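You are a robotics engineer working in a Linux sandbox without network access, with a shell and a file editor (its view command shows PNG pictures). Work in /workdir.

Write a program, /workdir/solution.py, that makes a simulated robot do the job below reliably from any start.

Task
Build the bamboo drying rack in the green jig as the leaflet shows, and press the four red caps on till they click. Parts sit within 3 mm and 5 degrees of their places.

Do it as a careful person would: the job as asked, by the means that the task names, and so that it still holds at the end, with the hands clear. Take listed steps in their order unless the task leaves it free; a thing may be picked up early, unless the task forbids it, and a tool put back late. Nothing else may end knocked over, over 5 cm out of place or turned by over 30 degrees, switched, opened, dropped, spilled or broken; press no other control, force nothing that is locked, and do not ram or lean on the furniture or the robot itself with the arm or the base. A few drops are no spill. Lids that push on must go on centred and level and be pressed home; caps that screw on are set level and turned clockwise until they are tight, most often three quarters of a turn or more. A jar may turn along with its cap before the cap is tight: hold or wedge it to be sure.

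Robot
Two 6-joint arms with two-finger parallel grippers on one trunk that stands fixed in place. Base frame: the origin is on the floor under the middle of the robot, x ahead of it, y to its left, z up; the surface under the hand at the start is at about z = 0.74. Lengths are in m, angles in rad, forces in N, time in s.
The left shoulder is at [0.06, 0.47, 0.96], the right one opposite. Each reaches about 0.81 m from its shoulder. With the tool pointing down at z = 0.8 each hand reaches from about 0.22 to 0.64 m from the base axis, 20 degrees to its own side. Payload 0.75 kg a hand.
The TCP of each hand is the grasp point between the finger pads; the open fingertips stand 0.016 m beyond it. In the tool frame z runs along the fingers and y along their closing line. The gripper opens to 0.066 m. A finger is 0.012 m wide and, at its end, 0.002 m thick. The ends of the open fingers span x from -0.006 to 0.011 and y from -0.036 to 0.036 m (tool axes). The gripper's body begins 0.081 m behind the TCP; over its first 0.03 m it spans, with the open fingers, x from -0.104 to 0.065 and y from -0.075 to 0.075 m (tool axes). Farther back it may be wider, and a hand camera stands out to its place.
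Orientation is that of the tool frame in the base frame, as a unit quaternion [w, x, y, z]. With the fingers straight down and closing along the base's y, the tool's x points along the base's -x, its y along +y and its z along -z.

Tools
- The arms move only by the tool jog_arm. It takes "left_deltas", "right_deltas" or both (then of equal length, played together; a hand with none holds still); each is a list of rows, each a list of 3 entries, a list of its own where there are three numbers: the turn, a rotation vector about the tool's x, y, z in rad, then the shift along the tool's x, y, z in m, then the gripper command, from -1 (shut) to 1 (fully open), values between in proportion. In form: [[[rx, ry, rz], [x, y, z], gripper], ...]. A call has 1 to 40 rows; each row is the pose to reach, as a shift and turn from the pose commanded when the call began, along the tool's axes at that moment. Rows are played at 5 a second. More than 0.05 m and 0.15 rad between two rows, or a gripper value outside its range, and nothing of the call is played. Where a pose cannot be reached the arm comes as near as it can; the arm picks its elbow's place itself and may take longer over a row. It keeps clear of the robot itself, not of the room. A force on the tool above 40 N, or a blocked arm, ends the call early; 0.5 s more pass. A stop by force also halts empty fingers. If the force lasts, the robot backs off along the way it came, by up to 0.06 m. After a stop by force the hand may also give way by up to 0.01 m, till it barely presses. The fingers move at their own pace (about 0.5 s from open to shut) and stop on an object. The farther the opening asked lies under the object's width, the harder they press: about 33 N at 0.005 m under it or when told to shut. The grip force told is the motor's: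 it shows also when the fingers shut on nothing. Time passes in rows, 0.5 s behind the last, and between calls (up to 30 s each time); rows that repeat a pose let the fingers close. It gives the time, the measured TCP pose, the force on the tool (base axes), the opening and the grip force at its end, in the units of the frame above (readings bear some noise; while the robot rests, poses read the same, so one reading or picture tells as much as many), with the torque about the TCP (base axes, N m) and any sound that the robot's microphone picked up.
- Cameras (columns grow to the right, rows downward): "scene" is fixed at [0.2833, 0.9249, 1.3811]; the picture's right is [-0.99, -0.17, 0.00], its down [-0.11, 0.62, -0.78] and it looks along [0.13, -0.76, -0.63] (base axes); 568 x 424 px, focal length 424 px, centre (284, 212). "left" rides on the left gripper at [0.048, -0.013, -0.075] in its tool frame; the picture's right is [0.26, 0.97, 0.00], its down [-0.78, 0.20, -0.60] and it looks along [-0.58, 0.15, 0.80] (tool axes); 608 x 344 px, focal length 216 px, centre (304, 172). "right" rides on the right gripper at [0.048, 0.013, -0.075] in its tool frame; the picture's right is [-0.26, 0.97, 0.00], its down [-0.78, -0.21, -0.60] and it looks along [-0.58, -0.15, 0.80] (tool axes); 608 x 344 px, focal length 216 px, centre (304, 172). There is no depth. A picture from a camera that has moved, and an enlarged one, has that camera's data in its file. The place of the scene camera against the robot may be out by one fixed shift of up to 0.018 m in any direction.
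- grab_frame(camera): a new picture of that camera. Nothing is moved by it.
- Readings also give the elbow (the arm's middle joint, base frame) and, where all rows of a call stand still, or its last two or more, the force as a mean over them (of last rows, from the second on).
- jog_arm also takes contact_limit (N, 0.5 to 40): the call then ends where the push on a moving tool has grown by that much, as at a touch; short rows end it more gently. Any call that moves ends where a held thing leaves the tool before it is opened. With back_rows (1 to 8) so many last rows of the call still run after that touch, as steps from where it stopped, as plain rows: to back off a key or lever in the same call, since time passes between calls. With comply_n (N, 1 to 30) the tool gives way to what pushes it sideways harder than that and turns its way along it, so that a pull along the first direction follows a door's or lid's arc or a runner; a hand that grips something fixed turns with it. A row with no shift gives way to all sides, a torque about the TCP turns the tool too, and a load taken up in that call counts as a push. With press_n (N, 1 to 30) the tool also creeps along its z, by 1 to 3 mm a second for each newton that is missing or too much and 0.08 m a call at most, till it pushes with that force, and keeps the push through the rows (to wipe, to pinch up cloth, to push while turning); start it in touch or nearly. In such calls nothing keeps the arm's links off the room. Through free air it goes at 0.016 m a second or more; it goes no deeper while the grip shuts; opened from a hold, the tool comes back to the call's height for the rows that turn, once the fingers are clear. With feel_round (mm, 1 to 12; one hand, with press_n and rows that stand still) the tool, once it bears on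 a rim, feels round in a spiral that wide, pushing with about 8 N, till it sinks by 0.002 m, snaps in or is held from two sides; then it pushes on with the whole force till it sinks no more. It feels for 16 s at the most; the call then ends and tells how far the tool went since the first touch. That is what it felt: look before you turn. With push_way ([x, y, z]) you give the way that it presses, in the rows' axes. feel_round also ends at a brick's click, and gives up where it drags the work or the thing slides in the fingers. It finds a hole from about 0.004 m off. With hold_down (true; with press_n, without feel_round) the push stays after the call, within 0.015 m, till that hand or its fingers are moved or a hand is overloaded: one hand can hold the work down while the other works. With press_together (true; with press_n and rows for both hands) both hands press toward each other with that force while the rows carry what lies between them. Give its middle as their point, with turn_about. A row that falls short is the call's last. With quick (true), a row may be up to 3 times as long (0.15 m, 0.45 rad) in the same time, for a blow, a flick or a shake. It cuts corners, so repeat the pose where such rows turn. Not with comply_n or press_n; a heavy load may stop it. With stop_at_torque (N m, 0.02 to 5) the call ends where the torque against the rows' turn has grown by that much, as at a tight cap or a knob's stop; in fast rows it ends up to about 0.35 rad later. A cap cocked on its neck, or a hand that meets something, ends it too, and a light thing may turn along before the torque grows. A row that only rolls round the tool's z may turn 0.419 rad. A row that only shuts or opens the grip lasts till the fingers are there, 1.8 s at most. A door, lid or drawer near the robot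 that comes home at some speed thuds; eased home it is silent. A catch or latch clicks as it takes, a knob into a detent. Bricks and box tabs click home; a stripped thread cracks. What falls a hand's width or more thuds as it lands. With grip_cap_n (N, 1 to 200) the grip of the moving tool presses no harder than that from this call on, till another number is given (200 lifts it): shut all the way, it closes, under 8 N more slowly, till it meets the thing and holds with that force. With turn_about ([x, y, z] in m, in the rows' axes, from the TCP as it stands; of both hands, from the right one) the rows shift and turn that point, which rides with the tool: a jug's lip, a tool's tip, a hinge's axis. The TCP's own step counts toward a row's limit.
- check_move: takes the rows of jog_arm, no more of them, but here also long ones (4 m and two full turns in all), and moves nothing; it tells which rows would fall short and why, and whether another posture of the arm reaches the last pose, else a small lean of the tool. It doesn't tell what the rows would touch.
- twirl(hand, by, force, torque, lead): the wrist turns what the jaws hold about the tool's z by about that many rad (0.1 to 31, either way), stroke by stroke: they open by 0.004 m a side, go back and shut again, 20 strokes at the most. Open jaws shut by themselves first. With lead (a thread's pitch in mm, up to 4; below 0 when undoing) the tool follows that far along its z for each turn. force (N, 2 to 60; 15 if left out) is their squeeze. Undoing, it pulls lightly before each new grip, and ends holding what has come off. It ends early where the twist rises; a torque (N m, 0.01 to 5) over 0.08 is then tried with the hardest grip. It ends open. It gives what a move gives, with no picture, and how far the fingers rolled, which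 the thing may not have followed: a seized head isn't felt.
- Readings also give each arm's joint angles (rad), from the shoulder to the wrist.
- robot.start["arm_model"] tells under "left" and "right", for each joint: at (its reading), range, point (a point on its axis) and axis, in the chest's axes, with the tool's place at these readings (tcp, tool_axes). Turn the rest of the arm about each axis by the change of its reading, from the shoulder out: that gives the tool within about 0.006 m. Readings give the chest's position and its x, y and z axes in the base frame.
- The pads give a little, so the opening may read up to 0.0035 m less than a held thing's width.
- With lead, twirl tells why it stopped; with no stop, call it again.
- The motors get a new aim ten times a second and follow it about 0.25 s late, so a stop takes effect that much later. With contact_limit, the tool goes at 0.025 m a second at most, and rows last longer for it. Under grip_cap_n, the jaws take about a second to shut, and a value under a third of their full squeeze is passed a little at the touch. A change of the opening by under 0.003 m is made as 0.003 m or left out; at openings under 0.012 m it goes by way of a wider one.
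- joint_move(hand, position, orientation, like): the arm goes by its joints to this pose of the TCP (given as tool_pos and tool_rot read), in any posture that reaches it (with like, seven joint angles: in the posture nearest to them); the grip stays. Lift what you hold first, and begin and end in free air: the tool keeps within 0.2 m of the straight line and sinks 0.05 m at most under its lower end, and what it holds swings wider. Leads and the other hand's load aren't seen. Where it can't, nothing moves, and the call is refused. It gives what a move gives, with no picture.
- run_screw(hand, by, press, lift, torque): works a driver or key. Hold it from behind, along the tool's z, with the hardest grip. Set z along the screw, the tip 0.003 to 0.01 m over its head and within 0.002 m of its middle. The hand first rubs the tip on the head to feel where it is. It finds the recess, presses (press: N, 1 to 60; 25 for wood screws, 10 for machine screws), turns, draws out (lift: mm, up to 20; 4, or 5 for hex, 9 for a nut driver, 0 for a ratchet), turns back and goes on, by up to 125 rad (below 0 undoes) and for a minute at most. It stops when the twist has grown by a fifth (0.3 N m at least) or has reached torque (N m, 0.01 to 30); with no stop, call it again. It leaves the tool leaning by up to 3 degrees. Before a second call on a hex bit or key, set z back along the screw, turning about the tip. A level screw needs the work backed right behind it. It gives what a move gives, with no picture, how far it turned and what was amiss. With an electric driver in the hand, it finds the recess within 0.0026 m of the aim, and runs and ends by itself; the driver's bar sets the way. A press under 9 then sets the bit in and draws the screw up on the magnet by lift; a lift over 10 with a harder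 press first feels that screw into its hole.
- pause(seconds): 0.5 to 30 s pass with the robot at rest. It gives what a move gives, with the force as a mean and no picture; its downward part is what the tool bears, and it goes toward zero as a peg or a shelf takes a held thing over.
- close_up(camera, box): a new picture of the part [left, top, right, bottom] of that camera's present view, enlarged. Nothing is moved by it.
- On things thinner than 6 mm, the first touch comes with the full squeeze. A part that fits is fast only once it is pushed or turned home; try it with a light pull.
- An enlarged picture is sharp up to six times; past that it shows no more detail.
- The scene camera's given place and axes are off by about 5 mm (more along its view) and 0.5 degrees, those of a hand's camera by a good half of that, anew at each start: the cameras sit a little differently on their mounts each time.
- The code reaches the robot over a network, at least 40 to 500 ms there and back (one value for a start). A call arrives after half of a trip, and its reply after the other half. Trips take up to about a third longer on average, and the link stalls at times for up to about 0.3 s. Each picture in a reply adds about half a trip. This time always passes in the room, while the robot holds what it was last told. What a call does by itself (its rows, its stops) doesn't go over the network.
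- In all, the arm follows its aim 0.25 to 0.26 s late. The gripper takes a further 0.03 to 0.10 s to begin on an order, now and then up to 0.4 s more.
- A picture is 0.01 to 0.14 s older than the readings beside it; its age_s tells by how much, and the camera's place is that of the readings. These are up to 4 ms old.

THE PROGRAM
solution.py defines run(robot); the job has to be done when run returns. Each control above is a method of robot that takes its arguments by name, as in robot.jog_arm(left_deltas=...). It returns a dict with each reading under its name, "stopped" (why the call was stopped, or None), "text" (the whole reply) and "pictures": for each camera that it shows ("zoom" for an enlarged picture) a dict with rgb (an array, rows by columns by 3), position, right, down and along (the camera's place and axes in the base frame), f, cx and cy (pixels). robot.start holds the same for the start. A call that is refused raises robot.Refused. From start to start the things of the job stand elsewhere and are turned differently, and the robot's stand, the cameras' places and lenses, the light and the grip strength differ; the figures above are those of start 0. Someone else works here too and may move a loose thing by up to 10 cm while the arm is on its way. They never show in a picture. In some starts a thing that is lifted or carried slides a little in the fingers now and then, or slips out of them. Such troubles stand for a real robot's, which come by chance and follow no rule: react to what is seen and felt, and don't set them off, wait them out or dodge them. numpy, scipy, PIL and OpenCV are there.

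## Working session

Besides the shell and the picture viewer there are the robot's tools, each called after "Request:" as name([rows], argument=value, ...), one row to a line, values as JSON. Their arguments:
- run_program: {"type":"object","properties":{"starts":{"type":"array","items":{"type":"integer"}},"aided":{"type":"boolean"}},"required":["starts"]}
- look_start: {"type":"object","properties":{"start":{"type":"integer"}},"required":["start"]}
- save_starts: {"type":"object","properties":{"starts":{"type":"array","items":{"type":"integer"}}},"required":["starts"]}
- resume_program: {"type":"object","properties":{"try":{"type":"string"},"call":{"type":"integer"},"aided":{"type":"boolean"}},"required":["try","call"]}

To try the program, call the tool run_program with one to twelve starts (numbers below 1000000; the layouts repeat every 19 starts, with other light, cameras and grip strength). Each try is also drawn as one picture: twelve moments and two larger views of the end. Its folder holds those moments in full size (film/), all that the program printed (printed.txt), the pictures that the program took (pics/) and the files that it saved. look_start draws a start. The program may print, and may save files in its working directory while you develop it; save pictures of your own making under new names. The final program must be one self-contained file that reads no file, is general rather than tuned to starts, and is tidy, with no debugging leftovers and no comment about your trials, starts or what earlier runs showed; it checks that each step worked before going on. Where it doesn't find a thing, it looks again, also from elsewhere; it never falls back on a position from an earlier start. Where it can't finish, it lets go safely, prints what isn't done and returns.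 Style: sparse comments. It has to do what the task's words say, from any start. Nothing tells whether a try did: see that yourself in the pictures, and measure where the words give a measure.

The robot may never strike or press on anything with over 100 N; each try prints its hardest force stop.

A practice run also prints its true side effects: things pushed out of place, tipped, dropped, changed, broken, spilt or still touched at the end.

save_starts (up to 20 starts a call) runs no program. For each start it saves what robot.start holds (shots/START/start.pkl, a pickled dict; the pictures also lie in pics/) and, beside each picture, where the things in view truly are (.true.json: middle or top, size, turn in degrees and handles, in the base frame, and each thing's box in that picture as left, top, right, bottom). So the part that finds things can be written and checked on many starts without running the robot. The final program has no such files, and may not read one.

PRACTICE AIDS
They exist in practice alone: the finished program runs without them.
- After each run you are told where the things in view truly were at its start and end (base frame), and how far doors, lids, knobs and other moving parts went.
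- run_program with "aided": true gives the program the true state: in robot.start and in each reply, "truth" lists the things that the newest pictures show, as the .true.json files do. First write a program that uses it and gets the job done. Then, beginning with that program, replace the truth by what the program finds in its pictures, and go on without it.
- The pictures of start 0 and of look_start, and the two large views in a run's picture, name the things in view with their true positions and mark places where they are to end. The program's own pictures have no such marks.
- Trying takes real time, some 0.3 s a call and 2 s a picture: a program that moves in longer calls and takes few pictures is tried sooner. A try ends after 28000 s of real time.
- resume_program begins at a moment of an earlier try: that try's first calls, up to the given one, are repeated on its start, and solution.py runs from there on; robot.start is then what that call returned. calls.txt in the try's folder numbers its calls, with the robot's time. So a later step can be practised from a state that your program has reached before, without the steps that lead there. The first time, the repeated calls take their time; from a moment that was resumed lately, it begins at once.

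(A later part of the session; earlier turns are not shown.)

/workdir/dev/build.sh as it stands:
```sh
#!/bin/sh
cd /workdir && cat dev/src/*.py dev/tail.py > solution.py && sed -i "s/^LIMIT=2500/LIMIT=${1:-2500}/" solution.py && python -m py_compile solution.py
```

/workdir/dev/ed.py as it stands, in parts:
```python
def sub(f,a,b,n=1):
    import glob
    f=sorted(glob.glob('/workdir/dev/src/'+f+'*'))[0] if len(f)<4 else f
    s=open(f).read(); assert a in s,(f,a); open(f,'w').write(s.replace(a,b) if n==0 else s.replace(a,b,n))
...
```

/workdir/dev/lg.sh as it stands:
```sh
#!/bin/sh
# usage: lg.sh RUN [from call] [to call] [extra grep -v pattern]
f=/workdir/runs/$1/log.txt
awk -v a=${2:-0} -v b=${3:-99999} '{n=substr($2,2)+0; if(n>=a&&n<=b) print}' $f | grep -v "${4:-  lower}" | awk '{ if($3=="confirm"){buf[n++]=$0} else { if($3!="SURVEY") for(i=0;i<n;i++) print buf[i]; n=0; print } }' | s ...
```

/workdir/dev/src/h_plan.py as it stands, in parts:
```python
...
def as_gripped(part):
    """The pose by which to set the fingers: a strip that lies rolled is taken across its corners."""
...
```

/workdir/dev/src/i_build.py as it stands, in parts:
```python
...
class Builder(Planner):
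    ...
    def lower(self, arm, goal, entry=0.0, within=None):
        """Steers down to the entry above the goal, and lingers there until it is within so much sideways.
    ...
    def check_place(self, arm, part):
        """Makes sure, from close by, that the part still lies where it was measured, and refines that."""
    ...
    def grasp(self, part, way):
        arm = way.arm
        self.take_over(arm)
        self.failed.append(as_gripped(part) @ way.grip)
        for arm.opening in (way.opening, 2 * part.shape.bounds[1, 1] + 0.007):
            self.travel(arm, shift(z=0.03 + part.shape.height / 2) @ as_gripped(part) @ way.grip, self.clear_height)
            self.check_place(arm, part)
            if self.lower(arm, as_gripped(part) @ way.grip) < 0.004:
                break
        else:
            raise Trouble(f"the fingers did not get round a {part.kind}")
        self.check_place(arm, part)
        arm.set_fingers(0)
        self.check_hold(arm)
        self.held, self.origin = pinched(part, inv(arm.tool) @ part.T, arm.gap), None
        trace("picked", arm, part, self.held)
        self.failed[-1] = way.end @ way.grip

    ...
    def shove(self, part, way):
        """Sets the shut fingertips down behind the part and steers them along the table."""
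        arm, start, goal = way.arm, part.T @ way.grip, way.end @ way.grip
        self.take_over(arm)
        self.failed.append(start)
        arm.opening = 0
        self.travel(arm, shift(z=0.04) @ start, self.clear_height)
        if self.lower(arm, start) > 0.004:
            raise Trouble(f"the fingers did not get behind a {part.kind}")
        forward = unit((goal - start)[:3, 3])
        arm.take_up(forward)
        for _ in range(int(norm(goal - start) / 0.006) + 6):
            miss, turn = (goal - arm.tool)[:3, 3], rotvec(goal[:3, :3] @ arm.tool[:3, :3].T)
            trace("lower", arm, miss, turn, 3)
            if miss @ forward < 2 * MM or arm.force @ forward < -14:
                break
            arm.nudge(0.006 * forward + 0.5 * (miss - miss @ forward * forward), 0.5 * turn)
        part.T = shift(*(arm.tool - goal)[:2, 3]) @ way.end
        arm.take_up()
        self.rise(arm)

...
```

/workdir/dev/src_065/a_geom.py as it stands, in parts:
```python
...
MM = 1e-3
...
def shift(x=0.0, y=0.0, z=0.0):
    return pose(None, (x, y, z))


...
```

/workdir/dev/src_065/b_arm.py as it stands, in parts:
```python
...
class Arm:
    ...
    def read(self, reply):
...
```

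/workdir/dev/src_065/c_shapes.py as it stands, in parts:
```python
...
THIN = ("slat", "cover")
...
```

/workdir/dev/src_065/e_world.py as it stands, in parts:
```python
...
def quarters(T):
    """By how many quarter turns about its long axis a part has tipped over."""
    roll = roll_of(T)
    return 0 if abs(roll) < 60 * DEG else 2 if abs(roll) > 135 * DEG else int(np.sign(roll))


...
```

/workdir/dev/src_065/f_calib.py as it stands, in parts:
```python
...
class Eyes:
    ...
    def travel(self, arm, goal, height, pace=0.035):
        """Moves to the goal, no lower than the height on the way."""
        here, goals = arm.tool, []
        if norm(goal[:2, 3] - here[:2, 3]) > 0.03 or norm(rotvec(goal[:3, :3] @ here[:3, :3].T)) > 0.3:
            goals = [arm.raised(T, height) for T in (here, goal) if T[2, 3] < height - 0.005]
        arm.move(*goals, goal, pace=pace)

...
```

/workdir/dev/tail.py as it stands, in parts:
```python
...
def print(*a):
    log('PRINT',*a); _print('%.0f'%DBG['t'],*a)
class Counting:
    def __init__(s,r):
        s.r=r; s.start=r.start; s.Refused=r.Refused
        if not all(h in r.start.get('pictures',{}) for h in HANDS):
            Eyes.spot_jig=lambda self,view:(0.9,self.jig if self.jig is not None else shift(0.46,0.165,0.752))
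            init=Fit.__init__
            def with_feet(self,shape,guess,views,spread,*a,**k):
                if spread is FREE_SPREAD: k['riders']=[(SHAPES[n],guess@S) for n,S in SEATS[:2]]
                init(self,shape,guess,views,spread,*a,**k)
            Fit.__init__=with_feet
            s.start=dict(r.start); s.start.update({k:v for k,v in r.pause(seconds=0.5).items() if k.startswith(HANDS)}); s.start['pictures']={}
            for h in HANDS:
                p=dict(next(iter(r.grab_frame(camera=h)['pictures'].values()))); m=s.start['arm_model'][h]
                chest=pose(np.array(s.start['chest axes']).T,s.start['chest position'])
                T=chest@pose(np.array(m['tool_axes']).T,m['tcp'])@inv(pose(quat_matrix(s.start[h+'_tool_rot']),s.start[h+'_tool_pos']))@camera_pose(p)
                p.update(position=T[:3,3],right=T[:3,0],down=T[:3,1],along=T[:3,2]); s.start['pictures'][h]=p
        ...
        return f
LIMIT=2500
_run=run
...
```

```bash
cd /workdir && ls runs/066_start5018/pics | head -400 | grep png | tr '\n' ' ' | cut -c1-3000; cat dev/mont.py; dev/lg.sh 066_start5018 1425 1630 | grep -v "hollow\|confirm cap\|confirm cover\|try \|PECK\|in_hand" | cut -c1-150
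```

```text
000_left.png 000_right.png 000_scene.png 004_left.png 007_zoom.png 010_left.png 012_zoom.png 015_zoom.png 017_zoom.png 020_zoom.png 022_zoom.png 024_zoom.png 027_zoom.png 029_zoom.png 032_zoom.png 034_zoom.png 039_zoom.png 042_zoom.png 044_zoom.png 046_zoom.png 049_zoom.png 051_zoom.png 053_zoom.png 056_zoom.png 058_zoom.png 060_zoom.png 063_zoom.png 065_zoom.png 069_zoom.png 071_zoom.png 074_zoom.png 076_zoom.png 078_zoom.png 081_zoom.png 085_zoom.png 087_zoom.png 089_zoom.png 092_zoom.png 096_zoom.png 099_zoom.png 101_zoom.png 1046_left.png 1048_zoom.png 104_left.png 1050_zoom.png 1052_zoom.png 1054_zoom.png 1056_zoom.png 1058_zoom.png 1060_zoom.png 1062_zoom.png 1064_zoom.png 1068_zoom.png 1070_zoom.png 1072_zoom.png 1074_zoom.png 1077_zoom.png 1079_zoom.png 1081_zoom.png 1083_left.png 1093_left.png 1098_left.png 1100_left.png 1123_left.png 1152_left.png 115_left.png 1199_zoom.png 1201_zoom.png 1203_zoom.png 1205_zoom.png 1207_zoom.png 1209_zoom.png 1211_zoom.png 1213_zoom.png 1215_zoom.png 1217_zoom.png 1220_zoom.png 1222_zoom.png 1224_zoom.png 1226_zoom.png 1229_zoom.png 122_zoom.png 1231_zoom.png 1234_zoom.png 1236_left.png 1245_left.png 124_zoom.png 1250_left.png 1252_left.png 126_zoom.png 1285_left.png 128_zoom.png 1318_left.png 131_zoom.png 133_zoom.png 1359_left.png 1361_zoom.png 1363_zoom.png 1365_zoom.png 1367_zoom.png 1369_zoom.png 136_zoom.png 1371_zoom.png 1373_zoom.png 1375_zoom.png 1377_zoom.png 1381_zoom.png 1383_zoom.png 1385_zoom.png 1387_zoom.png 1390_zoom.png 1392_zoom.png 1394_zoom.png 1396_left.png 139_zoom.png 1408_left.png 1413_left.png 1415_left.png 141_zoom.png 1438_left.png 143_zoom.png 1465_left.png 147_zoom.png 1480_left.png 1509_left.png 1511_zoom.png 1513_zoom.png 1515_zoom.png 1517_zoom.png 1519_zoom.png 151_zoom.png 1521_zoom.png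 1523_zoom.png 1525_zoom.png 1527_zoom.png 1530_zoom.png 1532_zoom.png 1535_zoom.png 1537_zoom.png 153_zoom.png 1540_zoom.png 1542_zoom.png 1544_zoom.png 1546_left.png 1557_left.png 157_zoom.png 1581_zoom.png 1583_zoom.png 1585_zoom.png 1587_zoom.png 1589_left.png 1599_left.png 159_zoom.png 1604_left.png 1606_left.png 1618_left.png 161_zoom.png 163_zoom.png 1643_zoom.png 1645_zoom.png 1647_zoom.png 1649_zoom.png 1651_left.png 165_zoom.png 1660_left.png 1667_zoom.png 1669_zoom.png 1671_zoom.png 1673_zoom.png 1675_zoom.png 1677_zoom.png 1679_zoom.png 1681_zoom.png 1684_zoom.png 1686_zoom.png 1688_zoom.png 168_zoom.png 1690_zoom.png 1693_zoom.png 1696_zoom.png 1698_zoom.png 1700_left.png 1709_left.png 1714_left.png 1716_left.png 171_zoom.png 1725_left.png 1734_zoom.png 1736_zoom.png 1738_zoom.png 173_zoom.png 1740_zoom.png 1742_zoom.png 1744_zoom.png 1746_zoom.png 1748_zoom.png 1750_left.png 175_zoom.png 1760_left.png 1767_left.png 
import sys
from PIL import Image, ImageDraw
def mont(fs,out,cols=3,scale=1.0):
    ims=[Image.open(f).convert('RGB') for f in fs]
    W=int(max(i.size[0] for i in ims)*scale);H=int(max(i.size[1] for i in ims)*scale)
    rows=(len(ims)+cols-1)//cols
    o=Image.new('RGB',(W*min(cols,len(ims)),H*rows))
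    for j,(im,f) in enumerate(zip(ims,fs)):
        if scale!=1: im=im.resize((int(im.size[0]*scale),int(im.size[1]*scale)),Image.LANCZOS)
        ImageDraw.Draw(im).text((3,3),f.split('/')[-1][:-4],fill=(0,255,255))
        o.paste(im,((j%cols)*W,(j//cols)*H))
    o.save(out)
if __name__=='__main__':
    mont(sys.argv[3:],'/workdir/pics/a.png',int(sys.argv[1]),float(sys.argv[2]))
#1425 PRINT Trouble: a slat did not go in.
#1447 confirm slat fit 1142 [407.7 215.4 779.5] yaw 0.8 roll -0.3 pitch 0.0 share 0.98 shown 1.00 colour 0.98
#1447 VERIFY slat True [0.4 -1.2 0.4] yaw 0.6 roll -0.0 pitch 0.0
#1447 confirm slat fit 1144 [408.8 257.1 779.6] yaw 0.9 roll 0.2 pitch 0.0 share 0.90 shown 1.00 colour 0.97
#1447 VERIFY slat False [1.7 -1.5 0.4] yaw 0.7 roll 0.0 pitch 0.0
#1447 confirm slat fit 1150 [407.8 299.1 779.7] yaw 0.9 roll 0.1 pitch 0.1 share 0.88 shown 1.00 colour 0.97
#1447 VERIFY slat True [0.8 -1.3 0.4] yaw 0.7 roll -0.0 pitch 0.0
#1471 confirm slat fit 1157 [380.4 173.9 776.5] yaw 0.8 roll -0.0 pitch -0.0 share 0.11 shown 1.00 colour 0.08
#1471 confirm slat fit 1164 [408.7 257. 779.7] yaw 0.8 roll -0.0 pitch 0.0 share 0.93 shown 1.00 colour 0.97
#1471 confirm slat fit 1170 [413.8 -25.8 760.4] yaw 2.9 roll 0.1 pitch 0.0 share 0.84 shown 1.00 colour 0.97
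#1471 SURVEY {'foot': 0, 'rail': 0, 'slat': 2, 'cover': 2, 'cap': 4}
#1475 confirm slat fit 1185 [408.8 257.2 779. ] yaw 0.9 roll 0.0 pitch 0.2 share 0.98 shown 1.00 colour 0.96
#1475 VERIFY slat False [1.8 -1.3 0.1] yaw 0.7 roll 0.0 pitch 0.0
#1475 WAY direct slat [408.9 257.2 778.9] yaw 0.9 roll 0.0 pitch 0.0 left cost 0.0 lean 0 at [3. 0. 17.] open 0.038 -> [406.9 257.3 778.8] yaw 0.6 rol
#1477 pregrasp fit 1187 [0.4 0.1 0.9] mm [0. 0.1 -0.1] deg share 1.00 shown 0.00 colour 0.95
#1488 pregrasp fit 1188 [0.3 -0.4 1. ] mm [0.1 -0. -0.1] deg share 0.97 shown 0.03 colour 0.89
#1489 picked slat gap 22.9
#1514 confirm slat fit 1191 [406.8 256.3 779.2] yaw 0.7 roll 0.0 pitch 0.0 share 0.94 shown 1.00 colour 0.95
#1514 VERIFY slat True [-0.3 -2.1 0.2] yaw 0.5 roll 0.0 pitch -0.0
#1518 confirm slat fit 1197 [414.6 -25.3 759.7] yaw 3.0 roll -0.1 pitch 0.2 share 0.75 shown 1.00 colour 0.99
#1518 WAY direct slat [414.6 -25.3 759.7] yaw 3.0 roll -0.1 pitch 0.2 left cost 5.2 lean 15 at [-48. 0. 17.] open 0.044 -> [407.4 173. 778.8] yaw -179
#1520 pregrasp fit 1203 [0.3 0.2 0.3] mm [-0. 0. 0.] deg share 0.77 shown 0.00 colour 0.93
#1530 pregrasp fit 1226 [0.4 0. 0.3] mm [0.3 0.1 0.1] deg share 0.84 shown 0.00 colour 0.90
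#1531 picked slat gap 22.9
#1537 LOOSE 1 fit 1252 [-0.2 -0.4 2. ] mm [-0.1 -2.3 -0.1] deg share 0.83 n 50
#1537 anchor [0.1 0.7 0.9] mm [-0.1 -0. -0. ] deg
#1568 seated slat [0.1 -0.2 -0.3] yaw -0.1 roll 0.3 pitch -1.5 lag -3.1
#1575 confirm slat fit 1262 [405.7 173.6 778.9] yaw -179.8 roll -0.2 pitch -0.3 share 0.88 shown 1.00 colour 0.97
#1575 VERIFY slat False [-1.5 -1. 0. ] yaw 180.0 roll -0.0 pitch -0.1
#1579 confirm slat fit 1271 [405.7 173.6 778.9] yaw -179.8 roll -0.1 pitch -0.3 share 0.88 shown 1.00 colour 0.97
#1579 VERIFY slat False [-1.5 -1. 0. ] yaw 180.0 roll -0.0 pitch -0.1
#1579 WAY direct slat [405.9 173.5 778.8] yaw -179.8 roll -0.0 pitch -0.1 left cost 5.2 lean 10 at [-47. 0. 17.1] open 0.038 -> [407.4 173. 778.8] yaw
#1581 pregrasp fit 1277 [0. -0.5 0.4] mm [-0.1 -0. -0.2] deg share 0.89 shown 0.00 colour 0.98
#1590 pregrasp fit 1278 [-0.3 0. 0.4] mm [0. 0. -0.2] deg share 0.85 shown 0.00 colour 0.92
#1591 picked slat gap 22.9
#1599 confirm slat fit 1303 [408.5 172.8 778.9] yaw -179.5 roll -0.1 pitch -0.2 share 0.89 shown 1.00 colour 0.97
#1599 VERIFY slat True [1.2 -1.8 0.1] yaw -179.7 roll -0.0 pitch -0.0
#1623 confirm slat fit 1314 [394.7 134.1 777.3] yaw 1.0 roll 0.0 pitch 0.0 share 0.15 shown 1.00 colour 0.08
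#1623 confirm slat fit 1320 [410.1 -25.9 752. ] yaw 2.6 roll -0.2 pitch 0.0 share 0.97 shown 1.00 colour 0.88
#1623 SURVEY {'foot': 0, 'rail': 0, 'slat': 1, 'cover': 2, 'cap': 4}
#1627 confirm slat fit 1327 [410.5 -25.5 751.9] yaw 2.7 roll -0.2 pitch 0.3 share 0.88 shown 1.00 colour 0.96
#1627 WAY direct slat [410.5 -25.5 751.9] yaw 2.7 roll -0.2 pitch 0.3 left cost 1.8 lean 25 at [-2.4 0. 18.9] open 0.044 -> [407.7 131. 778.8] yaw 0.5
#1629 pregrasp fit 1333 [-0. -0.4 0.2] mm [0.3 0.2 -0. ] deg share 1.00 shown 0.00 colour 0.67
```

```bash
cd /workdir && P=runs/066_start5018/pics; ls $P | grep png | sort -n | awk -F_ '$1>840 && $1<1100' | tr '\n' ' '; python dev/mont.py 2 1 $P/$(ls $P | grep left.png | sort -n | awk -F_ '$1>880' | head -1) $(ls $P | grep left.png | sort -n | awk -F_ '$1>880' | sed -n '4p;5p;6p;7p;8p' | sed "s#^#$P/#")
```

```text
842_right.png 853_right.png 860_zoom.png 862_zoom.png 864_zoom.png 866_zoom.png 868_zoom.png 871_zoom.png 873_zoom.png 875_zoom.png 877_zoom.png 879_zoom.png 882_zoom.png 884_zoom.png 886_zoom.png 888_zoom.png 891_zoom.png 894_zoom.png 896_zoom.png 898_right.png 907_right.png 913_right.png 932_zoom.png 934_zoom.png 936_left.png 948_left.png 953_left.png 955_left.png 976_left.png 998_left.png 1046_left.png 1048_zoom.png 1050_zoom.png 1052_zoom.png 1054_zoom.png 1056_zoom.png 1058_zoom.png 1060_zoom.png 1062_zoom.png 1064_zoom.png 1068_zoom.png 1070_zoom.png 1072_zoom.png 1074_zoom.png 1077_zoom.png 1079_zoom.png 1081_zoom.png 1083_left.png 1093_left.png 1098_left.png 
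```

View /workdir/pics/a.png

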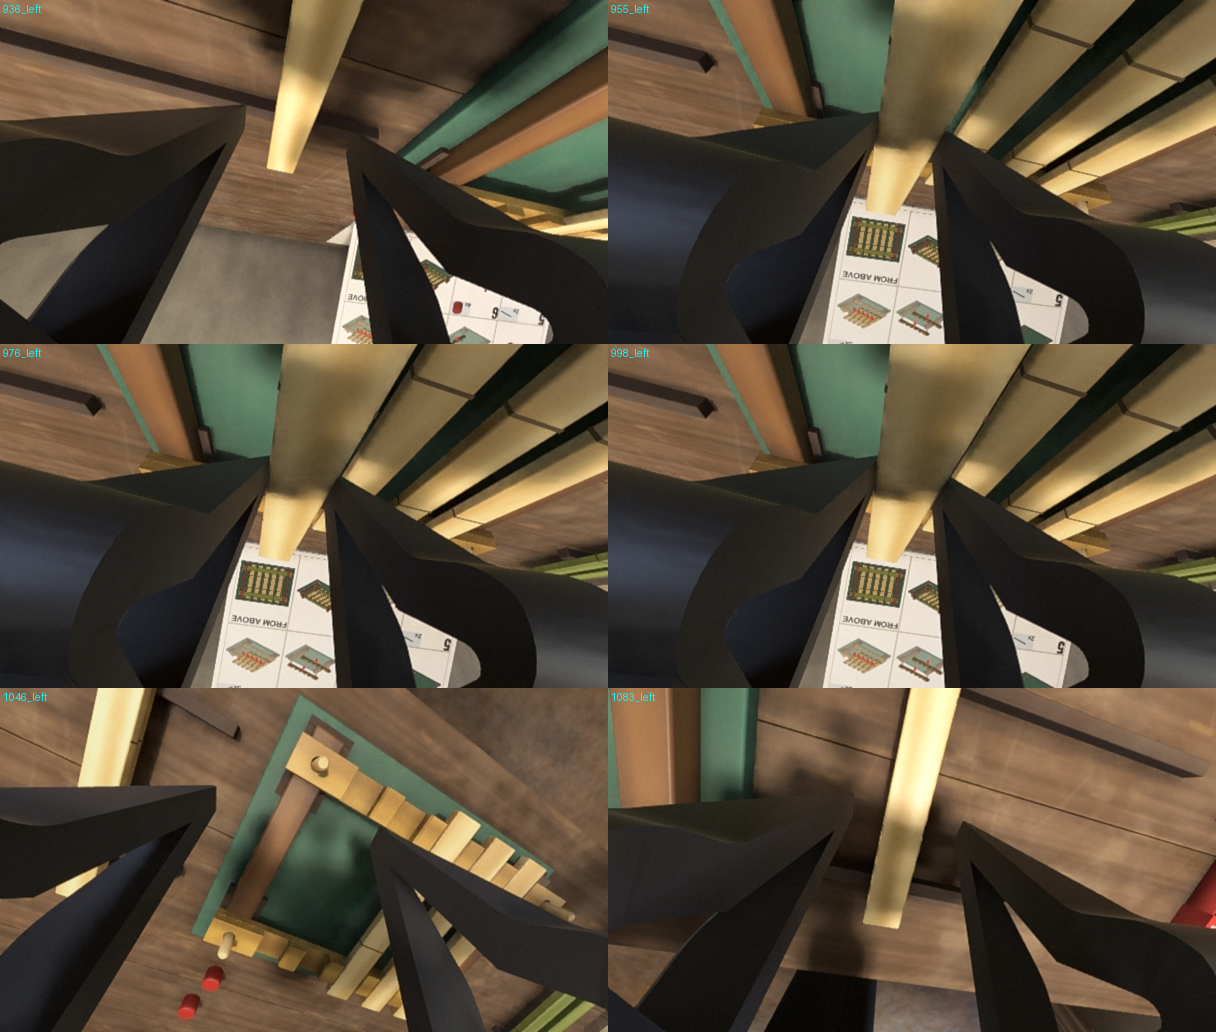

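```bash
cd /workdir && cat dev/ed.py; python - <<'E'
exec(open('dev/ed.py').read())
sub('i_','''        self.failed.append(as_gripped(part) @ way.grip)
        for arm.opening in (way.opening, 2 * part.shape.bounds[1, 1] + 0.007):
            self.travel(arm, shift(z=0.03 + part.shape.height / 2) @ as_gripped(part) @ way.grip, self.clear_height)
            self.check_place(arm, part)
            if self.lower(arm, as_gripped(part) @ way.grip) < 0.004:
''','''        self.failed.append(as_gripped(part) @ way.grip)
        stacked = part.kind in THIN and not quarters(part.T) and 0.017 < part.T[2, 3] - self.table < 0.024
        for arm.opening in (way.opening, 2 * part.shape.bounds[1, 1] + 0.007):
            self.travel(arm, shift(z=0.03 + part.shape.height / 2) @ as_gripped(part) @ way.grip, self.clear_height)
            self.check_place(arm, part)
            if self.lower(arm, shift(z=2.5 * MM * stacked) @ as_gripped(part) @ way.grip) < 0.004:
''')
E
sed -i 's/shift(0.46,0.165,0.752))/shift(*JIG_AT,0.752))/; s/^LIMIT=2500/JIG_AT=(0.41,0.165)\nLIMIT=2500/' dev/tail.py; grep -n JIG_AT dev/tail.py; sh dev/build.sh; grep -n "" runs/065_start5026/calls.txt | sed -n '1,3p;330,460p' | cut -c1-90 | awk 'NR<4 || NR%3==0'
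```

```text
def sub(f,a,b,n=1):
    import glob
    f=sorted(glob.glob('/workdir/dev/src/'+f+'*'))[0] if len(f)<4 else f
    s=open(f).read(); assert a in s,(f,a); open(f,'w').write(s.replace(a,b) if n==0 else s.replace(a,b,n))
def between(f,a,b,new):
    import glob
    f=sorted(glob.glob('/workdir/dev/src/'+f+'*'))[0] if len(f)<4 else f
    s=open(f).read(); i=s.index(a); j=s.index(b,i+1) if b else len(s); open(f,'w').write(s[:i]+new+s[j:])
67:            Eyes.spot_jig=lambda self,view:(0.9,self.jig if self.jig is not None else shift(*JIG_AT,0.752))
88:JIG_AT=(0.41,0.165)
1:1 4.0 s jog_arm
2:2 5.2 s jog_arm
3:3 5.3 s grab_frame
332:332 540.7 s close_up
335:335 550.6 s jog_arm
338:338 553.4 s close_up
341:341 557.8 s jog_arm
344:344 559.5 s close_up
347:347 566.2 s close_up
350:350 571.6 s jog_arm
353:353 573.3 s close_up
356:356 579.0 s close_up
359:359 595.6 s jog_arm
362:362 598.3 s close_up
365:365 601.9 s jog_arm
368:368 609.7 s jog_arm
371:371 612.6 s close_up
374:374 621.2 s close_up
377:377 627.4 s jog_arm
380:380 631.8 s close_up
383:383 642.6 s jog_arm
386:386 645.3 s close_up
389:389 649.8 s jog_arm
392:392 651.5 s close_up
395:395 658.2 s close_up
398:398 663.6 s jog_arm
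401:401 665.4 s close_up
404:404 671.1 s close_up
407:407 686.0 s jog_arm
410:410 688.8 s close_up
413:413 692.5 s jog_arm
416:416 700.2 s jog_arm
419:419 703.2 s close_up
422:422 711.9 s close_up
425:425 718.0 s jog_arm
428:428 722.4 s close_up
431:431 733.4 s jog_arm
434:434 736.3 s close_up
437:437 740.7 s jog_arm
440:440 742.5 s close_up
443:443 749.1 s close_up
446:446 754.5 s jog_arm
449:449 756.2 s close_up
452:452 762.0 s close_up
455:455 777.5 s jog_arm
458:458 780.3 s close_up
```

Request:
resume_program(try="065_start5026", call=455)

```text
start 5026: the program ran to its end; ended at 2997 s after 1605 calls; force stops 0; side effects: none; picture: runs/067_start5026/film.png
truly, at the start (base frame, m): dowelled foot middle [0.449, 0.424, 0.767], turned 99.0 degrees; notched rail middle [0.412, 0.361, 0.748], turned 1.0 degrees; green cover strip middle [0.466, 0.493, 0.756], turned 4.0 degrees; dowelled foot middle [0.564, -0.044, 0.767], turned -8.0 degrees; notched rail middle [0.638, 0.348, 0.748], turned 89.0 degrees; green cover strip middle [0.412, 0.581, 0.751], turned 8.0 degrees; bamboo slat middle [0.422, -0.057, 0.756], turned 0.0 degrees; bamboo slat middle [0.405, -0.096, 0.756], turned 0.0 degrees; bamboo slat middle [0.388, -0.153, 0.756], turned 2.0 degrees; bamboo slat middle [0.41, -0.205, 0.756], turned -5.0 degrees; bamboo slat middle [0.417, -0.298, 0.751], turned -7.0 degrees; dowel cap middle [0.382, -0.015, 0.749], turned 179.0 degrees; dowel cap middle [0.57, -0.191, 0.749], turned -26.0 degrees; dowel cap middle [0.619, -0.12, 0.749], turned -156.0 degrees; dowel cap middle [0.627, -0.227, 0.749], turned -23.0 degrees; red cracker pack middle [0.36, -0.375, 0.75], turned -2.0 degrees
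truly, at the end (base frame, m): dowelled foot middle [0.409, 0.042, 0.779], turned 90.0 degrees; notched rail middle [0.485, 0.163, 0.778], turned -90.0 degrees; green cover strip middle [0.485, 0.163, 0.79], turned -90.0 degrees; dowelled foot middle [0.41, 0.286, 0.779], turned 90.0 degrees; notched rail middle [0.335, 0.163, 0.778], turned 90.0 degrees; green cover strip middle [0.335, 0.163, 0.79], turned -90.0 degrees; bamboo slat middle [0.411, 0.247, 0.782], turned 0.0 degrees; bamboo slat middle [0.412, 0.205, 0.782], turned 0.0 degrees; bamboo slat middle [0.411, 0.163, 0.782], turned 0.0 degrees; bamboo slat middle [0.41, 0.121, 0.782], turned 0.0 degrees; bamboo slat middle [0.41, 0.079, 0.782], turned 0.0 degrees; dowel cap middle [0.485, 0.286, 0.803], turned -159.0 degrees; dowel cap middle [0.334, 0.042, 0.803], turned -2.0 degrees; dowel cap middle [0.335, 0.286, 0.803], turned -77.0 degrees; dowel cap middle [0.484, 0.042, 0.803], turned -19.0 degrees; yellow cracker pack middle [0.36, -0.465, 0.75], turned 2.0 degrees
1221 Trouble: the fingers did not get behind a rail.
1502 Trouble: a rail is not where it was expected.
2997 The rack is built.
cpu 212
```

```bash
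cd /workdir; dev/lg.sh 067_start5026 60 420 NOTHING | grep -v "hollow\|confirm cap\|confirm cover\|try \|PECK\|in_hand\|confirm slat\|confirm foot\|anchor\|adjust" | cut -c1-170 | awk '/lower/{n++; if(n%3) next} {print}' | head -120
```

```text
#80 confirm rail fit 54 [670.9 307. 738.5] yaw 85.0 roll -0.3 pitch -0.1 share 0.93 shown 1.00 colour 0.92
#80 confirm rail fit 60 [485.6 164.6 765.7] yaw -90.4 roll 0.0 pitch 0.1 share 0.91 shown 1.00 colour 0.89
#80 SURVEY {'foot': 0, 'rail': 2, 'slat': 5, 'cover': 2, 'cap': 4}
#108 confirm rail fit 95 [670.6 307.1 739. ] yaw 84.9 roll -0.3 pitch -0.1 share 0.94 shown 1.00 colour 0.92
#108 confirm rail fit 101 [485.2 164.9 767.8] yaw -90.4 roll -0.0 pitch 0.1 share 0.94 shown 0.95 colour 0.85
#108 SURVEY {'foot': 1, 'rail': 2, 'slat': 5, 'cover': 2, 'cap': 4}
#112 VERIFY foot True [-0.7 -0.1 0.1] yaw -0.2 roll 0.0 pitch -0.0
#140 confirm rail fit 138 [670.6 306.9 738.9] yaw 84.9 roll -0.3 pitch -0.1 share 0.93 shown 1.00 colour 0.91
#140 confirm rail fit 144 [484.7 164.8 768.8] yaw -90.4 roll -0.1 pitch 0.1 share 0.93 shown 1.00 colour 0.91
#140 SURVEY {'foot': 1, 'rail': 2, 'slat': 5, 'cover': 2, 'cap': 4}
#144 VERIFY foot True [-0.5 0.1 0.1] yaw 0.0 roll 0.0 pitch 0.0
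#148 confirm rail fit 184 [484.3 165.3 769. ] yaw -90.4 roll 0.1 pitch 0.0 share 0.85 shown 1.00 colour 0.73
#148 VERIFY rail True [0.1 1.2 0.2] yaw 179.8 roll 0.0 pitch 0.0
#152 confirm rail fit 196 [671.3 306.3 738.6] yaw 85.0 roll -0.1 pitch -0.1 share 0.95 shown 1.00 colour 0.91
#166 WAY shove rail [671.3 306.3 738.6] yaw 85.0 roll -0.1 pitch -0.1 left cost 4.1 lean 30 at [-0.5 -32. 21. ] open 0 -> [611.5 311.5 738.6] yaw 85.0 roll -0.1 pitch -0.
#169 lower [-0.6 0.9 -34.4] [0.31, 0.15, -0.24] lag 6.5 free 3.3 F [1.6 -0.3 3.2]
#172 lower [-0.3 0.7 -16.9] [0.04, 0.26, 0.11] lag 6.9 free 3.3 F [1.1 0.2 4.3]
#175 lower [1.3 0.5 -1.4] [-0.12, -0.37, 0.14] lag 1.8 free 3.3 F [-11.8 4.5 3.8]
#178 lower [-60.5 5.1 -0.3] [-0.1, 0.11, 0.01] lag -10.4 free 3.0 F [12.2 -2.3 -2.4]
#186 confirm rail fit 197 [671.2 305.8 738.4] yaw 85.1 roll -0.4 pitch -0.2 share 0.92 shown 1.00 colour 0.96
#200 WAY shove rail [671.2 305.8 738.4] yaw 85.1 roll -0.4 pitch -0.2 left cost 3.8 lean 30 at [-3.7 -32.3 18.1] open 0 -> [611.4 310.9 738.4] yaw 85.1 roll -0.4 pitch -0
#202 lower [-2.3 2.6 -41. ] [0.32, 0.44, 0.11] lag 6.9 free 2.6 F [2.5 -0.3 2.2]
#205 lower [0.5 0.2 -21.7] [0.07, -0.21, 0.06] lag 5.8 free 2.6 F [-1.3 -0.1 2.5]
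#208 lower [1.4 -2.7 -3. ] [-0.44, -0.56, 0.03] lag 0.6 free 3.1 F [-11.6 3.2 3.2]
#211 lower [0.4 -0.3 0.5] [0.05, -0.13, 0.07] lag 1.7 free 3.2 F [-9.1 2.5 3.4]
#220 confirm rail fit 203 [670.2 306.4 738.8] yaw 85.0 roll -0.3 pitch -0.2 share 0.93 shown 1.00 colour 0.91
#234 WAY shove rail [670.2 306.4 738.8] yaw 85.0 roll -0.3 pitch -0.2 left cost 5.1 lean 30 at [2.2 -35.3 21. ] open 0 -> [610.4 311.6 738.8] yaw 85.0 roll -0.3 pitch -0.
#235 lower [-4. 1.7 -46.3] [0.0, 0.59, 0.35] lag 6.3 free 2.6 F [2.5 -0.1 3.3]
#238 lower [1.2 2. -26.3] [0.28, -0.3, 0.25] lag 4.4 free 2.6 F [-4.8 1.2 2.1]
#241 lower [1.2 0.2 -7.1] [-0.14, -0.32, -0.01] lag 1.0 free 3.2 F [-10.5 2.2 2.9]
#244 lower [-0.3 -0.6 -3.8] [0.1, 0.19, -0.06] lag 4.3 free 3.2 F [-2.3 0.4 1.9]
#247 lower [-59. 4.4 1.4] [-0.02, 0.27, -0.1] lag -10.8 free 3.0 F [15.4 -2.5 -3. ]
#254 confirm rail fit 209 [670.6 306.8 738.6] yaw 84.9 roll -0.5 pitch -0.3 share 0.91 shown 1.00 colour 0.94
#268 WAY shove rail [670.6 306.8 738.6] yaw 84.9 roll -0.5 pitch -0.3 left cost 6.1 lean 40 at [-4. -64.1 16.6] open 0 -> [610.8 312.1 738.6] yaw 84.9 roll -0.5 pitch -0.
#270 PRINT Trouble: the fingers did not get behind a rail.
#280 confirm rail fit 222 [484.8 165.3 768.8] yaw -90.4 roll -0.2 pitch 0.2 share 0.87 shown 0.97 colour 0.80
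#280 VERIFY rail True [-0. 0.5 0. ] yaw 179.9 roll -0.0 pitch 0.0
#308 confirm rail fit 231 [337.4 169. 768.6] yaw 90.4 roll -0.0 pitch 0.0 share 0.03 shown 0.97 colour 0.02
#308 confirm rail fit 239 [669.9 306.5 738.4] yaw 84.9 roll -0.5 pitch -0.3 share 0.97 shown 1.00 colour 0.93
#308 SURVEY {'foot': 0, 'rail': 1, 'slat': 5, 'cover': 2, 'cap': 4}
#312 confirm rail fit 262 [670.6 306.6 738.7] yaw 84.9 roll -0.5 pitch -0.3 share 0.92 shown 1.00 colour 0.94
#326 WAY shove rail [670.6 306.6 738.7] yaw 84.9 roll -0.5 pitch -0.3 left cost 5.7 lean 29 at [6. -35.5 18.1] open 0 -> [610.8 311.9 738.7] yaw 84.9 roll -0.5 pitch -0.3
#327 lower [-1.5 3.2 -48. ] [0.26, 0.7, 0.18] lag 8.0 free 2.6 F [0. -0.1 3.1]
#330 lower [-1.8 -1.1 -23.3] [-0.04, 0.03, -0.07] lag 1.3 free 2.6 F [-5.8 0.7 1.7]
#333 lower [-0.9 0.4 -10.4] [-0.07, 0.3, -0.09] lag 6.0 free 2.6 F [1.2 -0.7 2.3]
#336 lower [1.8 0.3 2.3] [-0.1, -0.47, 0.05] lag 0.6 free 2.6 F [-12.4 0.6 3.1]
#345 confirm rail fit 268 [670.9 306.2 738.5] yaw 85.0 roll -0.3 pitch -0.4 share 0.92 shown 1.00 colour 0.92
#359 WAY shove rail [670.9 306.2 738.5] yaw 85.0 roll -0.3 pitch -0.4 left cost 7.5 lean 40 at [7. -67. 16.9] open 0 -> [611.1 311.5 738.5] yaw 85.0 roll -0.3 pitch -0.4
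#360 lower [-1.8 1.4 -46.9] [0.17, 0.63, 0.22] lag 6.9 free 2.5 F [2.1 -0.3 2.8]
#363 lower [0.2 0.6 -24.8] [-0.18, -0.33, 0.15] lag 2.8 free 2.6 F [-12.7 1.8 4.5]
#366 lower [-1.9 0.8 -16.2] [0.18, 0.45, -0.11] lag 12.2 free 3.3 F [-1.8 -0.1 5.7]
#369 lower [1.2 0. -3.2] [0.0, -0.23, -0.06] lag 10.8 free 4.7 F [-10. 1.8 8.2]
#372 lower [-51.8 3.2 2.5] [-0.11, -0.56, 0.21] lag -7.1 free 3.0 F [16.3 -0.9 -2.5]
#379 confirm rail fit 273 [670.8 306.3 738.5] yaw 85.0 roll -0.3 pitch -0.4 share 0.92 shown 1.00 colour 0.93
#393 WAY shove rail [670.8 306.3 738.5] yaw 85.0 roll -0.3 pitch -0.4 left cost 8.5 lean 40 at [-2.9 -34.2 20.5] open 0 -> [611.1 311.5 738.5] yaw 85.0 roll -0.3 pitch -0
#396 lower [-2.4 1.6 -35.1] [0.3, 0.36, 0.15] lag 7.1 free 2.6 F [-0.2 -0.3 2.7]
#399 lower [1.1 0.7 -16.1] [-0.25, -0.24, 0.32] lag 6.3 free 3.0 F [0.1 -0.2 2.3]
#402 lower [1.5 0.1 -1.9] [-0.09, -0.23, 0.22] lag 1.8 free 3.2 F [-10. 3.5 4. ]
#405 lower [-59.7 5. 0.3] [0.1, 0.12, -0.3] lag -10.2 free 3.0 F [2.2 -0.5 -1.2]
```

```bash
cd /workdir && dev/lg.sh 067_start5026 400 520 NOTHING | grep -v "hollow\|confirm cap\|confirm cover\|try \|PECK\|in_hand\|confirm slat\|confirm foot\|anchor\|adjust" | cut -c1-150 | head -70; grep -n "def take_up" -A14 dev/src/b_arm.py; grep -n "def nudge" -A14 dev/src/b_arm.py
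```

```text
#400 lower [2.7 0.5 -7.9] [-0.24, -0.58, 0.19] lag 3.6 free 3.0 F [-5. 2.6 3.1]
#401 lower [1.4 0.3 -4.4] [-0.08, -0.16, 0.31] lag 2.8 free 3.1 F [-8.2 1.9 3.2]
#402 lower [1.5 0.1 -1.9] [-0.09, -0.23, 0.22] lag 1.8 free 3.2 F [-10. 3.5 4. ]
#403 lower [1.4 0.1 -1.7] [-0.09, -0.22, 0.23] lag 3.0 free 3.9 F [-9.3 3.8 3.1]
#404 lower [0.4 -0.5 0.9] [0.06, 0.14, -0.28] lag 1.9 free 3.9 F [-10.4 3.5 4.2]
#405 lower [-59.7 5. 0.3] [0.1, 0.12, -0.3] lag -10.2 free 3.0 F [2.2 -0.5 -1.2]
#406 lower [-55.4 3.4 1. ] [0.02, 0.11, -0.4] lag -10.9 free 3.0 F [14.3 -5.1 -3.8]
#413 confirm rail fit 278 [670.9 305.9 738.4] yaw 85.0 roll -0.4 pitch -0.4 share 0.91 shown 1.00 colour 0.93
#427 WAY shove rail [670.9 305.9 738.4] yaw 85.0 roll -0.4 pitch -0.4 left cost 9.2 lean 39 at [5. -35.9 20.5] open 0 -> [611.2 311.2 738.4] yaw 85.0 
#428 lower [0.1 0.6 -39.4] [-0.01, -0.25, 0.34] lag -0.5 free 2.6 F [-9.1 0.9 3. ]
#429 lower [-0.6 0.8 -34.9] [0.01, -0.05, 0.33] lag 1.5 free 2.6 F [-6.6 0.7 2.2]
#430 lower [-3.1 1.4 -32.3] [0.38, 0.92, 0.0] lag 4.9 free 2.6 F [2.8 0.4 1.9]
#431 lower [-1. -0.3 -26.4] [-0.19, 0.31, 0.01] lag 5.0 free 2.6 F [-2.4 0.4 1.7]
#432 lower [1.2 -0. -18.1] [-0.06, -0.45, -0.08] lag 2.6 free 2.6 F [-7.2 0.7 2.3]
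#433 lower [1.9 0.6 -11.7] [0.17, -0.52, 0.0] lag 2.3 free 2.6 F [-6.8 0.2 2.3]
#434 lower [1.4 0.2 -6.5] [-0.05, -0.37, 0.03] lag 1.0 free 2.6 F [-6.8 0.1 3.3]
#435 lower [0.6 0.4 -4.6] [-0.03, -0.02, 0.06] lag 1.3 free 3.3 F [-10.3 0.5 3.3]
#436 lower [0.3 0.3 -2.6] [-0.08, -0.05, 0.06] lag 0.8 free 3.3 F [-10.3 1.4 3.6]
#437 lower [0.3 0.4 -0.6] [-0.1, -0.1, 0.14] lag 0.3 free 3.6 F [-10.3 1.2 3.1]
#438 lower [-0. 0.4 -0.6] [-0.09, -0.06, 0.1] lag 1.2 free 3.6 F [-10. 1.4 3.2]
#439 lower [-0.2 0.8 -0.9] [-0.04, 0.11, 0.31] lag 2.4 free 3.6 F [-5.8 1.3 4.1]
#440 lower [0.1 0.9 0.6] [-0.07, 0.04, 0.28] lag 2.1 free 3.6 F [-9.4 0.9 3.4]
#441 lower [-60.2 5.8 0.8] [0.0, 0.21, -0.05] lag -11.9 free 3.0 F [12.5 -0.3 -3.8]
#442 lower [-55.2 4.7 1.1] [0.05, 0.23, 0.01] lag -12.5 free 3.0 F [12.3 -2.6 -5.1]
#443 lower [-48.8 4. 0.7] [0.1, -0.12, 0.23] lag -12.5 free 3.0 F [13.3 -1. -4.9]
#444 lower [-42.8 3.2 -0.1] [0.13, -0.12, 0.37] lag -11.9 free 3.0 F [12.4 -0.9 -4.3]
#445 lower [-36.3 1.8 -0.5] [-0.09, -0.11, 0.09] lag -11.6 free 3.0 F [12.1 -1.2 -4.3]
#446 lower [-29.5 1. -0.5] [-0.11, 0.05, 0.09] lag -11.2 free 3.0 F [12.1 -0.9 -4.8]
#447 lower [-23.9 1. -0.5] [-0.08, 0.1, -0.01] lag -10.9 free 3.0 F [11.5 -1. -4.4]
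#448 lower [-17.8 1.1 -0.7] [-0.03, 0.1, 0.1] lag -10.4 free 3.0 F [11. -0.2 -4.9]
#449 lower [-12.3 0.9 -1.5] [-0.04, 0.25, 0.13] lag -9.2 free 3.0 F [11.3 -0.8 -4.8]
#450 lower [-7.5 0.7 -2. ] [0.13, -0.05, 0.12] lag -7.8 free 3.0 F [10.4 -0.5 -2.6]
#451 lower [-1.3 0.2 -2.2] [0.22, 0.02, 0.2] lag -6.5 free 3.0 F [9.7 0.3 -2.2]
#458 confirm rail fit 284 [615.3 310.9 738.6] yaw 86.0 roll -0.2 pitch -0.3 share 0.22 shown 1.00 colour 0.60
#458 PRINT Trouble: a rail is not where it was expected.
#466 confirm rail fit 299 [484.9 165.1 768.6] yaw -90.4 roll -0.1 pitch 0.1 share 0.88 shown 0.97 colour 0.82
#466 VERIFY rail True [-0.2 0.5 -0.1] yaw 179.9 roll -0.0 pitch 0.0
#492 confirm rail fit 308 [339.5 169.3 769.7] yaw 89.5 roll -0.0 pitch -0.0 share 0.03 shown 0.97 colour 0.02
#492 confirm rail fit 319 [627.1 268.2 737.7] yaw 88.4 roll -0.2 pitch -0.3 share 0.65 shown 1.00 colour 0.83
#492 SURVEY {'foot': 0, 'rail': 1, 'slat': 5, 'cover': 2, 'cap': 4}
#496 confirm rail fit 341 [628.6 309.7 738.8] yaw 88.7 roll -0.2 pitch -0.2 share 0.95 shown 0.93 colour 0.83
#496 WAY direct rail [628.6 309.7 738.8] yaw 88.7 roll -0.2 pitch -0.2 left cost 1.8 lean 10 at [20.1 0. 20.1] open 0.044 -> [335. 165.7 768.6] yaw 89
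#498 pregrasp fit 342 [0.3 0.2 -0.3] mm [-0.5 0. 0.1] deg share 0.98 shown 0.01 colour 0.83
#498 lower [-1.6 1.1 -43.3] [0.11, 0.78, 0.25] lag 5.3 free 2.8 F [2.3 0.1 3.4]
#499 lower [-0.4 0.8 -36.8] [-0.03, 0.32, 0.29] lag 4.8 free 2.8 F [-2.4 0.3 2.4]
#500 lower [0.4 0.7 -30.8] [-0.05, 0.01, 0.29] lag 4.8 free 2.8 F [-2.2 0.8 2.3]
#501 lower [-1. 0.8 -25.1] [-0.05, 0.33, 0.18] lag 5.1 free 2.8 F [-2.5 0.7 2.6]
#502 lower [0.9 0.2 -15.8] [0.18, -0.49, -0.2] lag 1.9 free 2.8 F [-12.3 1.3 1.5]
#503 lower [0.7 0. -10.6] [0.07, -0.75, -0.13] lag 1.9 free 2.8 F [-7.8 1.2 1.5]
#504 lower [-1.8 0. -7.3] [0.12, 0.06, -0.14] lag 2.1 free 2.8 F [2.5 -1.1 2.1]
#505 lower [-2.4 0.2 -7.2] [0.13, 0.27, -0.08] lag 4.4 free 2.8 F [1.1 -0.1 2. ]
#506 lower [0.9 -0.7 -0.4] [0.04, -0.08, -0.12] lag 0.1 free 2.8 F [6.4 -1.3 0.9]
#507 pregrasp fit 343 [-0.1 -0.2 -0.3] mm [-0.4 0.1 -0. ] deg share 0.92 shown 0.00 colour 0.87
#508 picked rail gap 23.4
#514 lower [-3.1 -0.2 -56.1] [-0.21, 1.07, 0.24] lag 1.6 free 3.8 F [0.7 0. 2.1]
#515 lower [-1.6 0.2 -50.4] [-0.17, 0.6, 0.16] lag 2.0 free 3.8 F [1.6 -1.1 3. ]
#516 lower [-0.2 0.9 -46.4] [-0.12, 0.14, 0.21] lag 2.7 free 3.8 F [0. -0.9 2.3]
#517 lower [0.6 0.5 -42.8] [0.19, 0.05, 0.17] lag 2.4 free 3.8 F [0.6 -1.6 1.5]
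#518 lower [0.1 0.7 -40.7] [0.31, 0.04, 0.02] lag 2.4 free 3.8 F [1.5 -0.7 1.5]
#519 lower [0.6 -0.4 -37.7] [0.07, -0.21, -0.09] lag 1.0 free 3.8 F [-1.8 0.3 0.4]
217:    def take_up(self, way=(0, 0, 0)):
218-        """Sheds all load and takes up the joints' friction, so that the tool sets off straight along the way."""
219-        turns = np.linalg.solve(self.linearise(self.q, self.command)[0], np.r_[way, 0, 0, 0])
220-        self.glide(self.fk(self.q + self.trail + np.sign(turns) * self.friction()), (0.5, 1, 1))
221-
222-    def glide(self, B, shares):
223-        self.play([self.command @ twist(untwist(inv(self.command) @ B) * t) for t in shares])
224-
225-    def yielding(self, force):
226-        """The shift and turn of the command that make the tool push with that force."""
227-        J = self.linearise(self.q, self.command)[0]
228-        return J @ (force @ J[:3] / STIFFNESS)
229-
230-    def set_fingers(self, opening):
231-        self.opening = opening
205:    def nudge(self, step, turn=(0, 0, 0), rows=1):
206-        self.play([moved(self.command, np.r_[step, turn] * t) for t in np.arange(1, rows + 1) / rows])
207-
208-    def friction(self):
209-        return FRICTION + [0, 0.0007 * self.load(self.q)[0], 0, 0, 0, 0]
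210-
211-    def note_trail(self, before):
212-        """Learns, from a free step that began at these angles, how far the joints stand off their command."""
213-        step = self.q - before
214-        trail = self.solve(self.command, self.q)[0] - self.q - np.sign(step) * self.friction()
215-        self.trail += 0.7 * (trail - self.trail) * ((np.abs(step) > 7e-4) | (FRICTION == 0))
216-
217-    def take_up(self, way=(0, 0, 0)):
218-        """Sheds all load and takes up the joints' friction, so that the tool sets off straight along the way."""
219-        turns = np.linalg.solve(self.linearise(self.q, self.command)[0], np.r_[way, 0, 0, 0])
```

```bash
cd /workdir && python - <<'E'
exec(open('dev/ed.py').read())
sub('i_','''            if miss @ forward < 2 * MM or arm.force @ forward < -14:
''','''            if miss @ forward < 2 * MM or (arm.command - arm.tool)[:3, 3] @ forward > 0.018:
''')
E
sed -i 's/^JIG_AT=.*/JIG_AT=(0.41,0.215)/' dev/tail.py; sh dev/build.sh; python - <<'E'
import re
L=open('/workdir/runs/065_start5018/calls.txt').read().splitlines()
# show where jog runs (long sequences) occur
s=''.join('j' if 'jog' in l else 'c' if 'close' in l else 'g' if 'grab' in l else '?' for l in L)
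for i in range(0,len(s),100): print(i+1,s[i:i+100])
E
```

```text
1 jjgjcjgjcjcjcjcjcjcjcjcjcjcjjcjcjcjcjcjcjcjcjcjcjcjcjjcjcjcjcjcjcjjcjcjcjcjjcjcjcjgjjjjjjjjjjgjjjjgj
101 gjjjjjjjjjjjjjjjjcjcjjcjcjgjjjjjjjgjjjjgjjjjjjjjjjjjjjjjjjcjcjgjjjjjjjjjgjjjjgjgjjjjjjjjjjjjjjjjjcjc
201 jcjcjgjjjjjjjjjjjgjjjjgjgjjjjjjjjgjjjjjjjjjjjjjjjcjcjcjcjgjjjjjjjjjjgjjjjjjgjcjcjcjcjcjcjcjcjcjjcjcj
301 cjcjjcjcjcjgjjjjjjjjjjjgjjjjgjgjjjjjjjjgjjjjjjjjjjjjjjjcjcjcjcjgjjjjjjjjgjjjjgjgjjjjjjjjjjjjgjjjjjjj
401 jjjjjjjjjjjjjjjjcjcjcjcjgjjjjgjjjjgjgjjjjjjjjjjjjjjgjjjjjjjjjjjjjjjjjjjcjcjjcjcjgjjjjjjjjjjgjjjjgjjj
501 jjjjjjjjjjjjjcjcjgjjjjjjjjgjjjjjjgjcjcjcjcjcjcjcjcjcjjcjcjcjcjjcjcjcjcjcjcjcjcjcjcjcjcjcjcjcjcjcjjcj
601 cjcjcjjcjcjcjcjcjcjcjgjcjcjcjcjcjcjcjcjcjjcjcjcjcjjcjcjcjcjcjcjcjcjcjcjcjcjcjcjcjcjcjjcjcjcjcjjcjcjc
701 jcjcjcjcjcjcjcjcjcjcjcjcjcjcjjcjcjcjcjjcjcjcjcjcjcjcjgjcjcjcjcjcjcjcjcjcjjcjcjcjcjjcjcjcjgjjjjjjjjjj
801 jjgjjjjjcjcjgjjjjjjgjjjjjjjjjcjcjcjcjcjcjcjcjcjcjjcjcjcjcjjcjcjcjgjjjjjjjgjjjjjjjjjjcjcjcjcjcjcjcjcj
901 cjcjjcjcjcjcjjcjcjcjgjjjjjjjjjjjjgjjjjjcjcjcjcjcjcjjj
```

Request:
resume_program(try="065_start5018", call=645)

```text
start 5018: the program ran to its end; ended at 1363 s after 105 calls; force stops 0; side effects: none; picture: runs/068_start5018/film.png
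truly, at the start (base frame, m): dowelled foot middle [0.599, 0.233, 0.767], turned 171.0 degrees; notched rail middle [0.468, 0.417, 0.748], turned -5.0 degrees; green cover strip middle [0.435, 0.537, 0.756], turned 0.0 degrees; dowelled foot middle [0.682, -0.181, 0.767], turned 3.0 degrees; notched rail middle [0.409, 0.479, 0.748], turned -4.0 degrees; green cover strip middle [0.436, 0.579, 0.756], turned -1.0 degrees; bamboo slat middle [0.422, 0.023, 0.756], turned -4.0 degrees; bamboo slat middle [0.416, -0.039, 0.756], turned 1.0 degrees; bamboo slat middle [0.385, -0.092, 0.756], turned 2.0 degrees; bamboo slat middle [0.424, -0.154, 0.756], turned 6.0 degrees; bamboo slat middle [0.424, -0.212, 0.756], turned -4.0 degrees; dowel cap middle [0.62, 0.076, 0.749], turned -52.0 degrees; dowel cap middle [0.452, -0.287, 0.749], turned 157.0 degrees; dowel cap middle [0.559, -0.191, 0.749], turned -11.0 degrees; dowel cap middle [0.574, 0.101, 0.749], turned 41.0 degrees; red cracker pack middle [0.36, -0.325, 0.75], turned -2.0 degrees
truly, at the end (base frame, m): dowelled foot middle [0.409, 0.093, 0.779], turned -90.0 degrees; notched rail middle [0.483, 0.216, 0.778], turned -90.0 degrees; green cover strip middle [0.435, 0.537, 0.756], turned 0.0 degrees; dowelled foot middle [0.409, 0.337, 0.779], turned 90.0 degrees; notched rail middle [0.334, 0.216, 0.778], turned -90.0 degrees; green cover strip middle [0.436, 0.579, 0.756], turned -1.0 degrees; bamboo slat middle [0.409, 0.3, 0.782], turned 0.0 degrees; bamboo slat middle [0.409, 0.258, 0.782], turned 0.0 degrees; bamboo slat middle [0.423, 0.038, 0.751], turned 0.0 degrees; bamboo slat middle [0.424, -0.154, 0.756], turned 6.0 degrees; bamboo slat middle [0.424, -0.212, 0.756], turned -4.0 degrees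; dowel cap middle [0.62, 0.076, 0.749], turned -52.0 degrees; dowel cap middle [0.452, -0.287, 0.749], turned 157.0 degrees; dowel cap middle [0.559, -0.191, 0.749], turned -11.0 degrees; dowel cap middle [0.574, 0.101, 0.749], turned 41.0 degrees; red cracker pack middle [0.36, -0.325, 0.75], turned -2.0 degrees
1235 Trouble: the left camera could not make out the jig.
1274 Trouble: the left camera could not make out the jig.
1314 Trouble: the left camera could not make out the jig.
1353 Stopped: the left camera could not make out the jig.
1363 Not in place: foot, foot, rail, rail, slat, slat, slat, slat, slat, cover, cover, cap, cap, cap, cap.
cpu 24
```

```bash
cd /workdir; R=$(ls -d runs/*_start5018 | tail -1 | sed 's#runs/##'); dev/lg.sh $R 60 700 NOTHING | grep -E "WAY|PRINT|SURVEY|picked" | cut -c1-190 | head -40
```

```text
#75 PRINT Trouble: the left camera could not make out the jig.
#99 PRINT Stopped: the left camera could not make out the jig.
#102 PRINT Not in place: foot, foot, rail, rail, slat, slat, slat, slat, slat, cover, cover, cap, cap, cap, cap.
```

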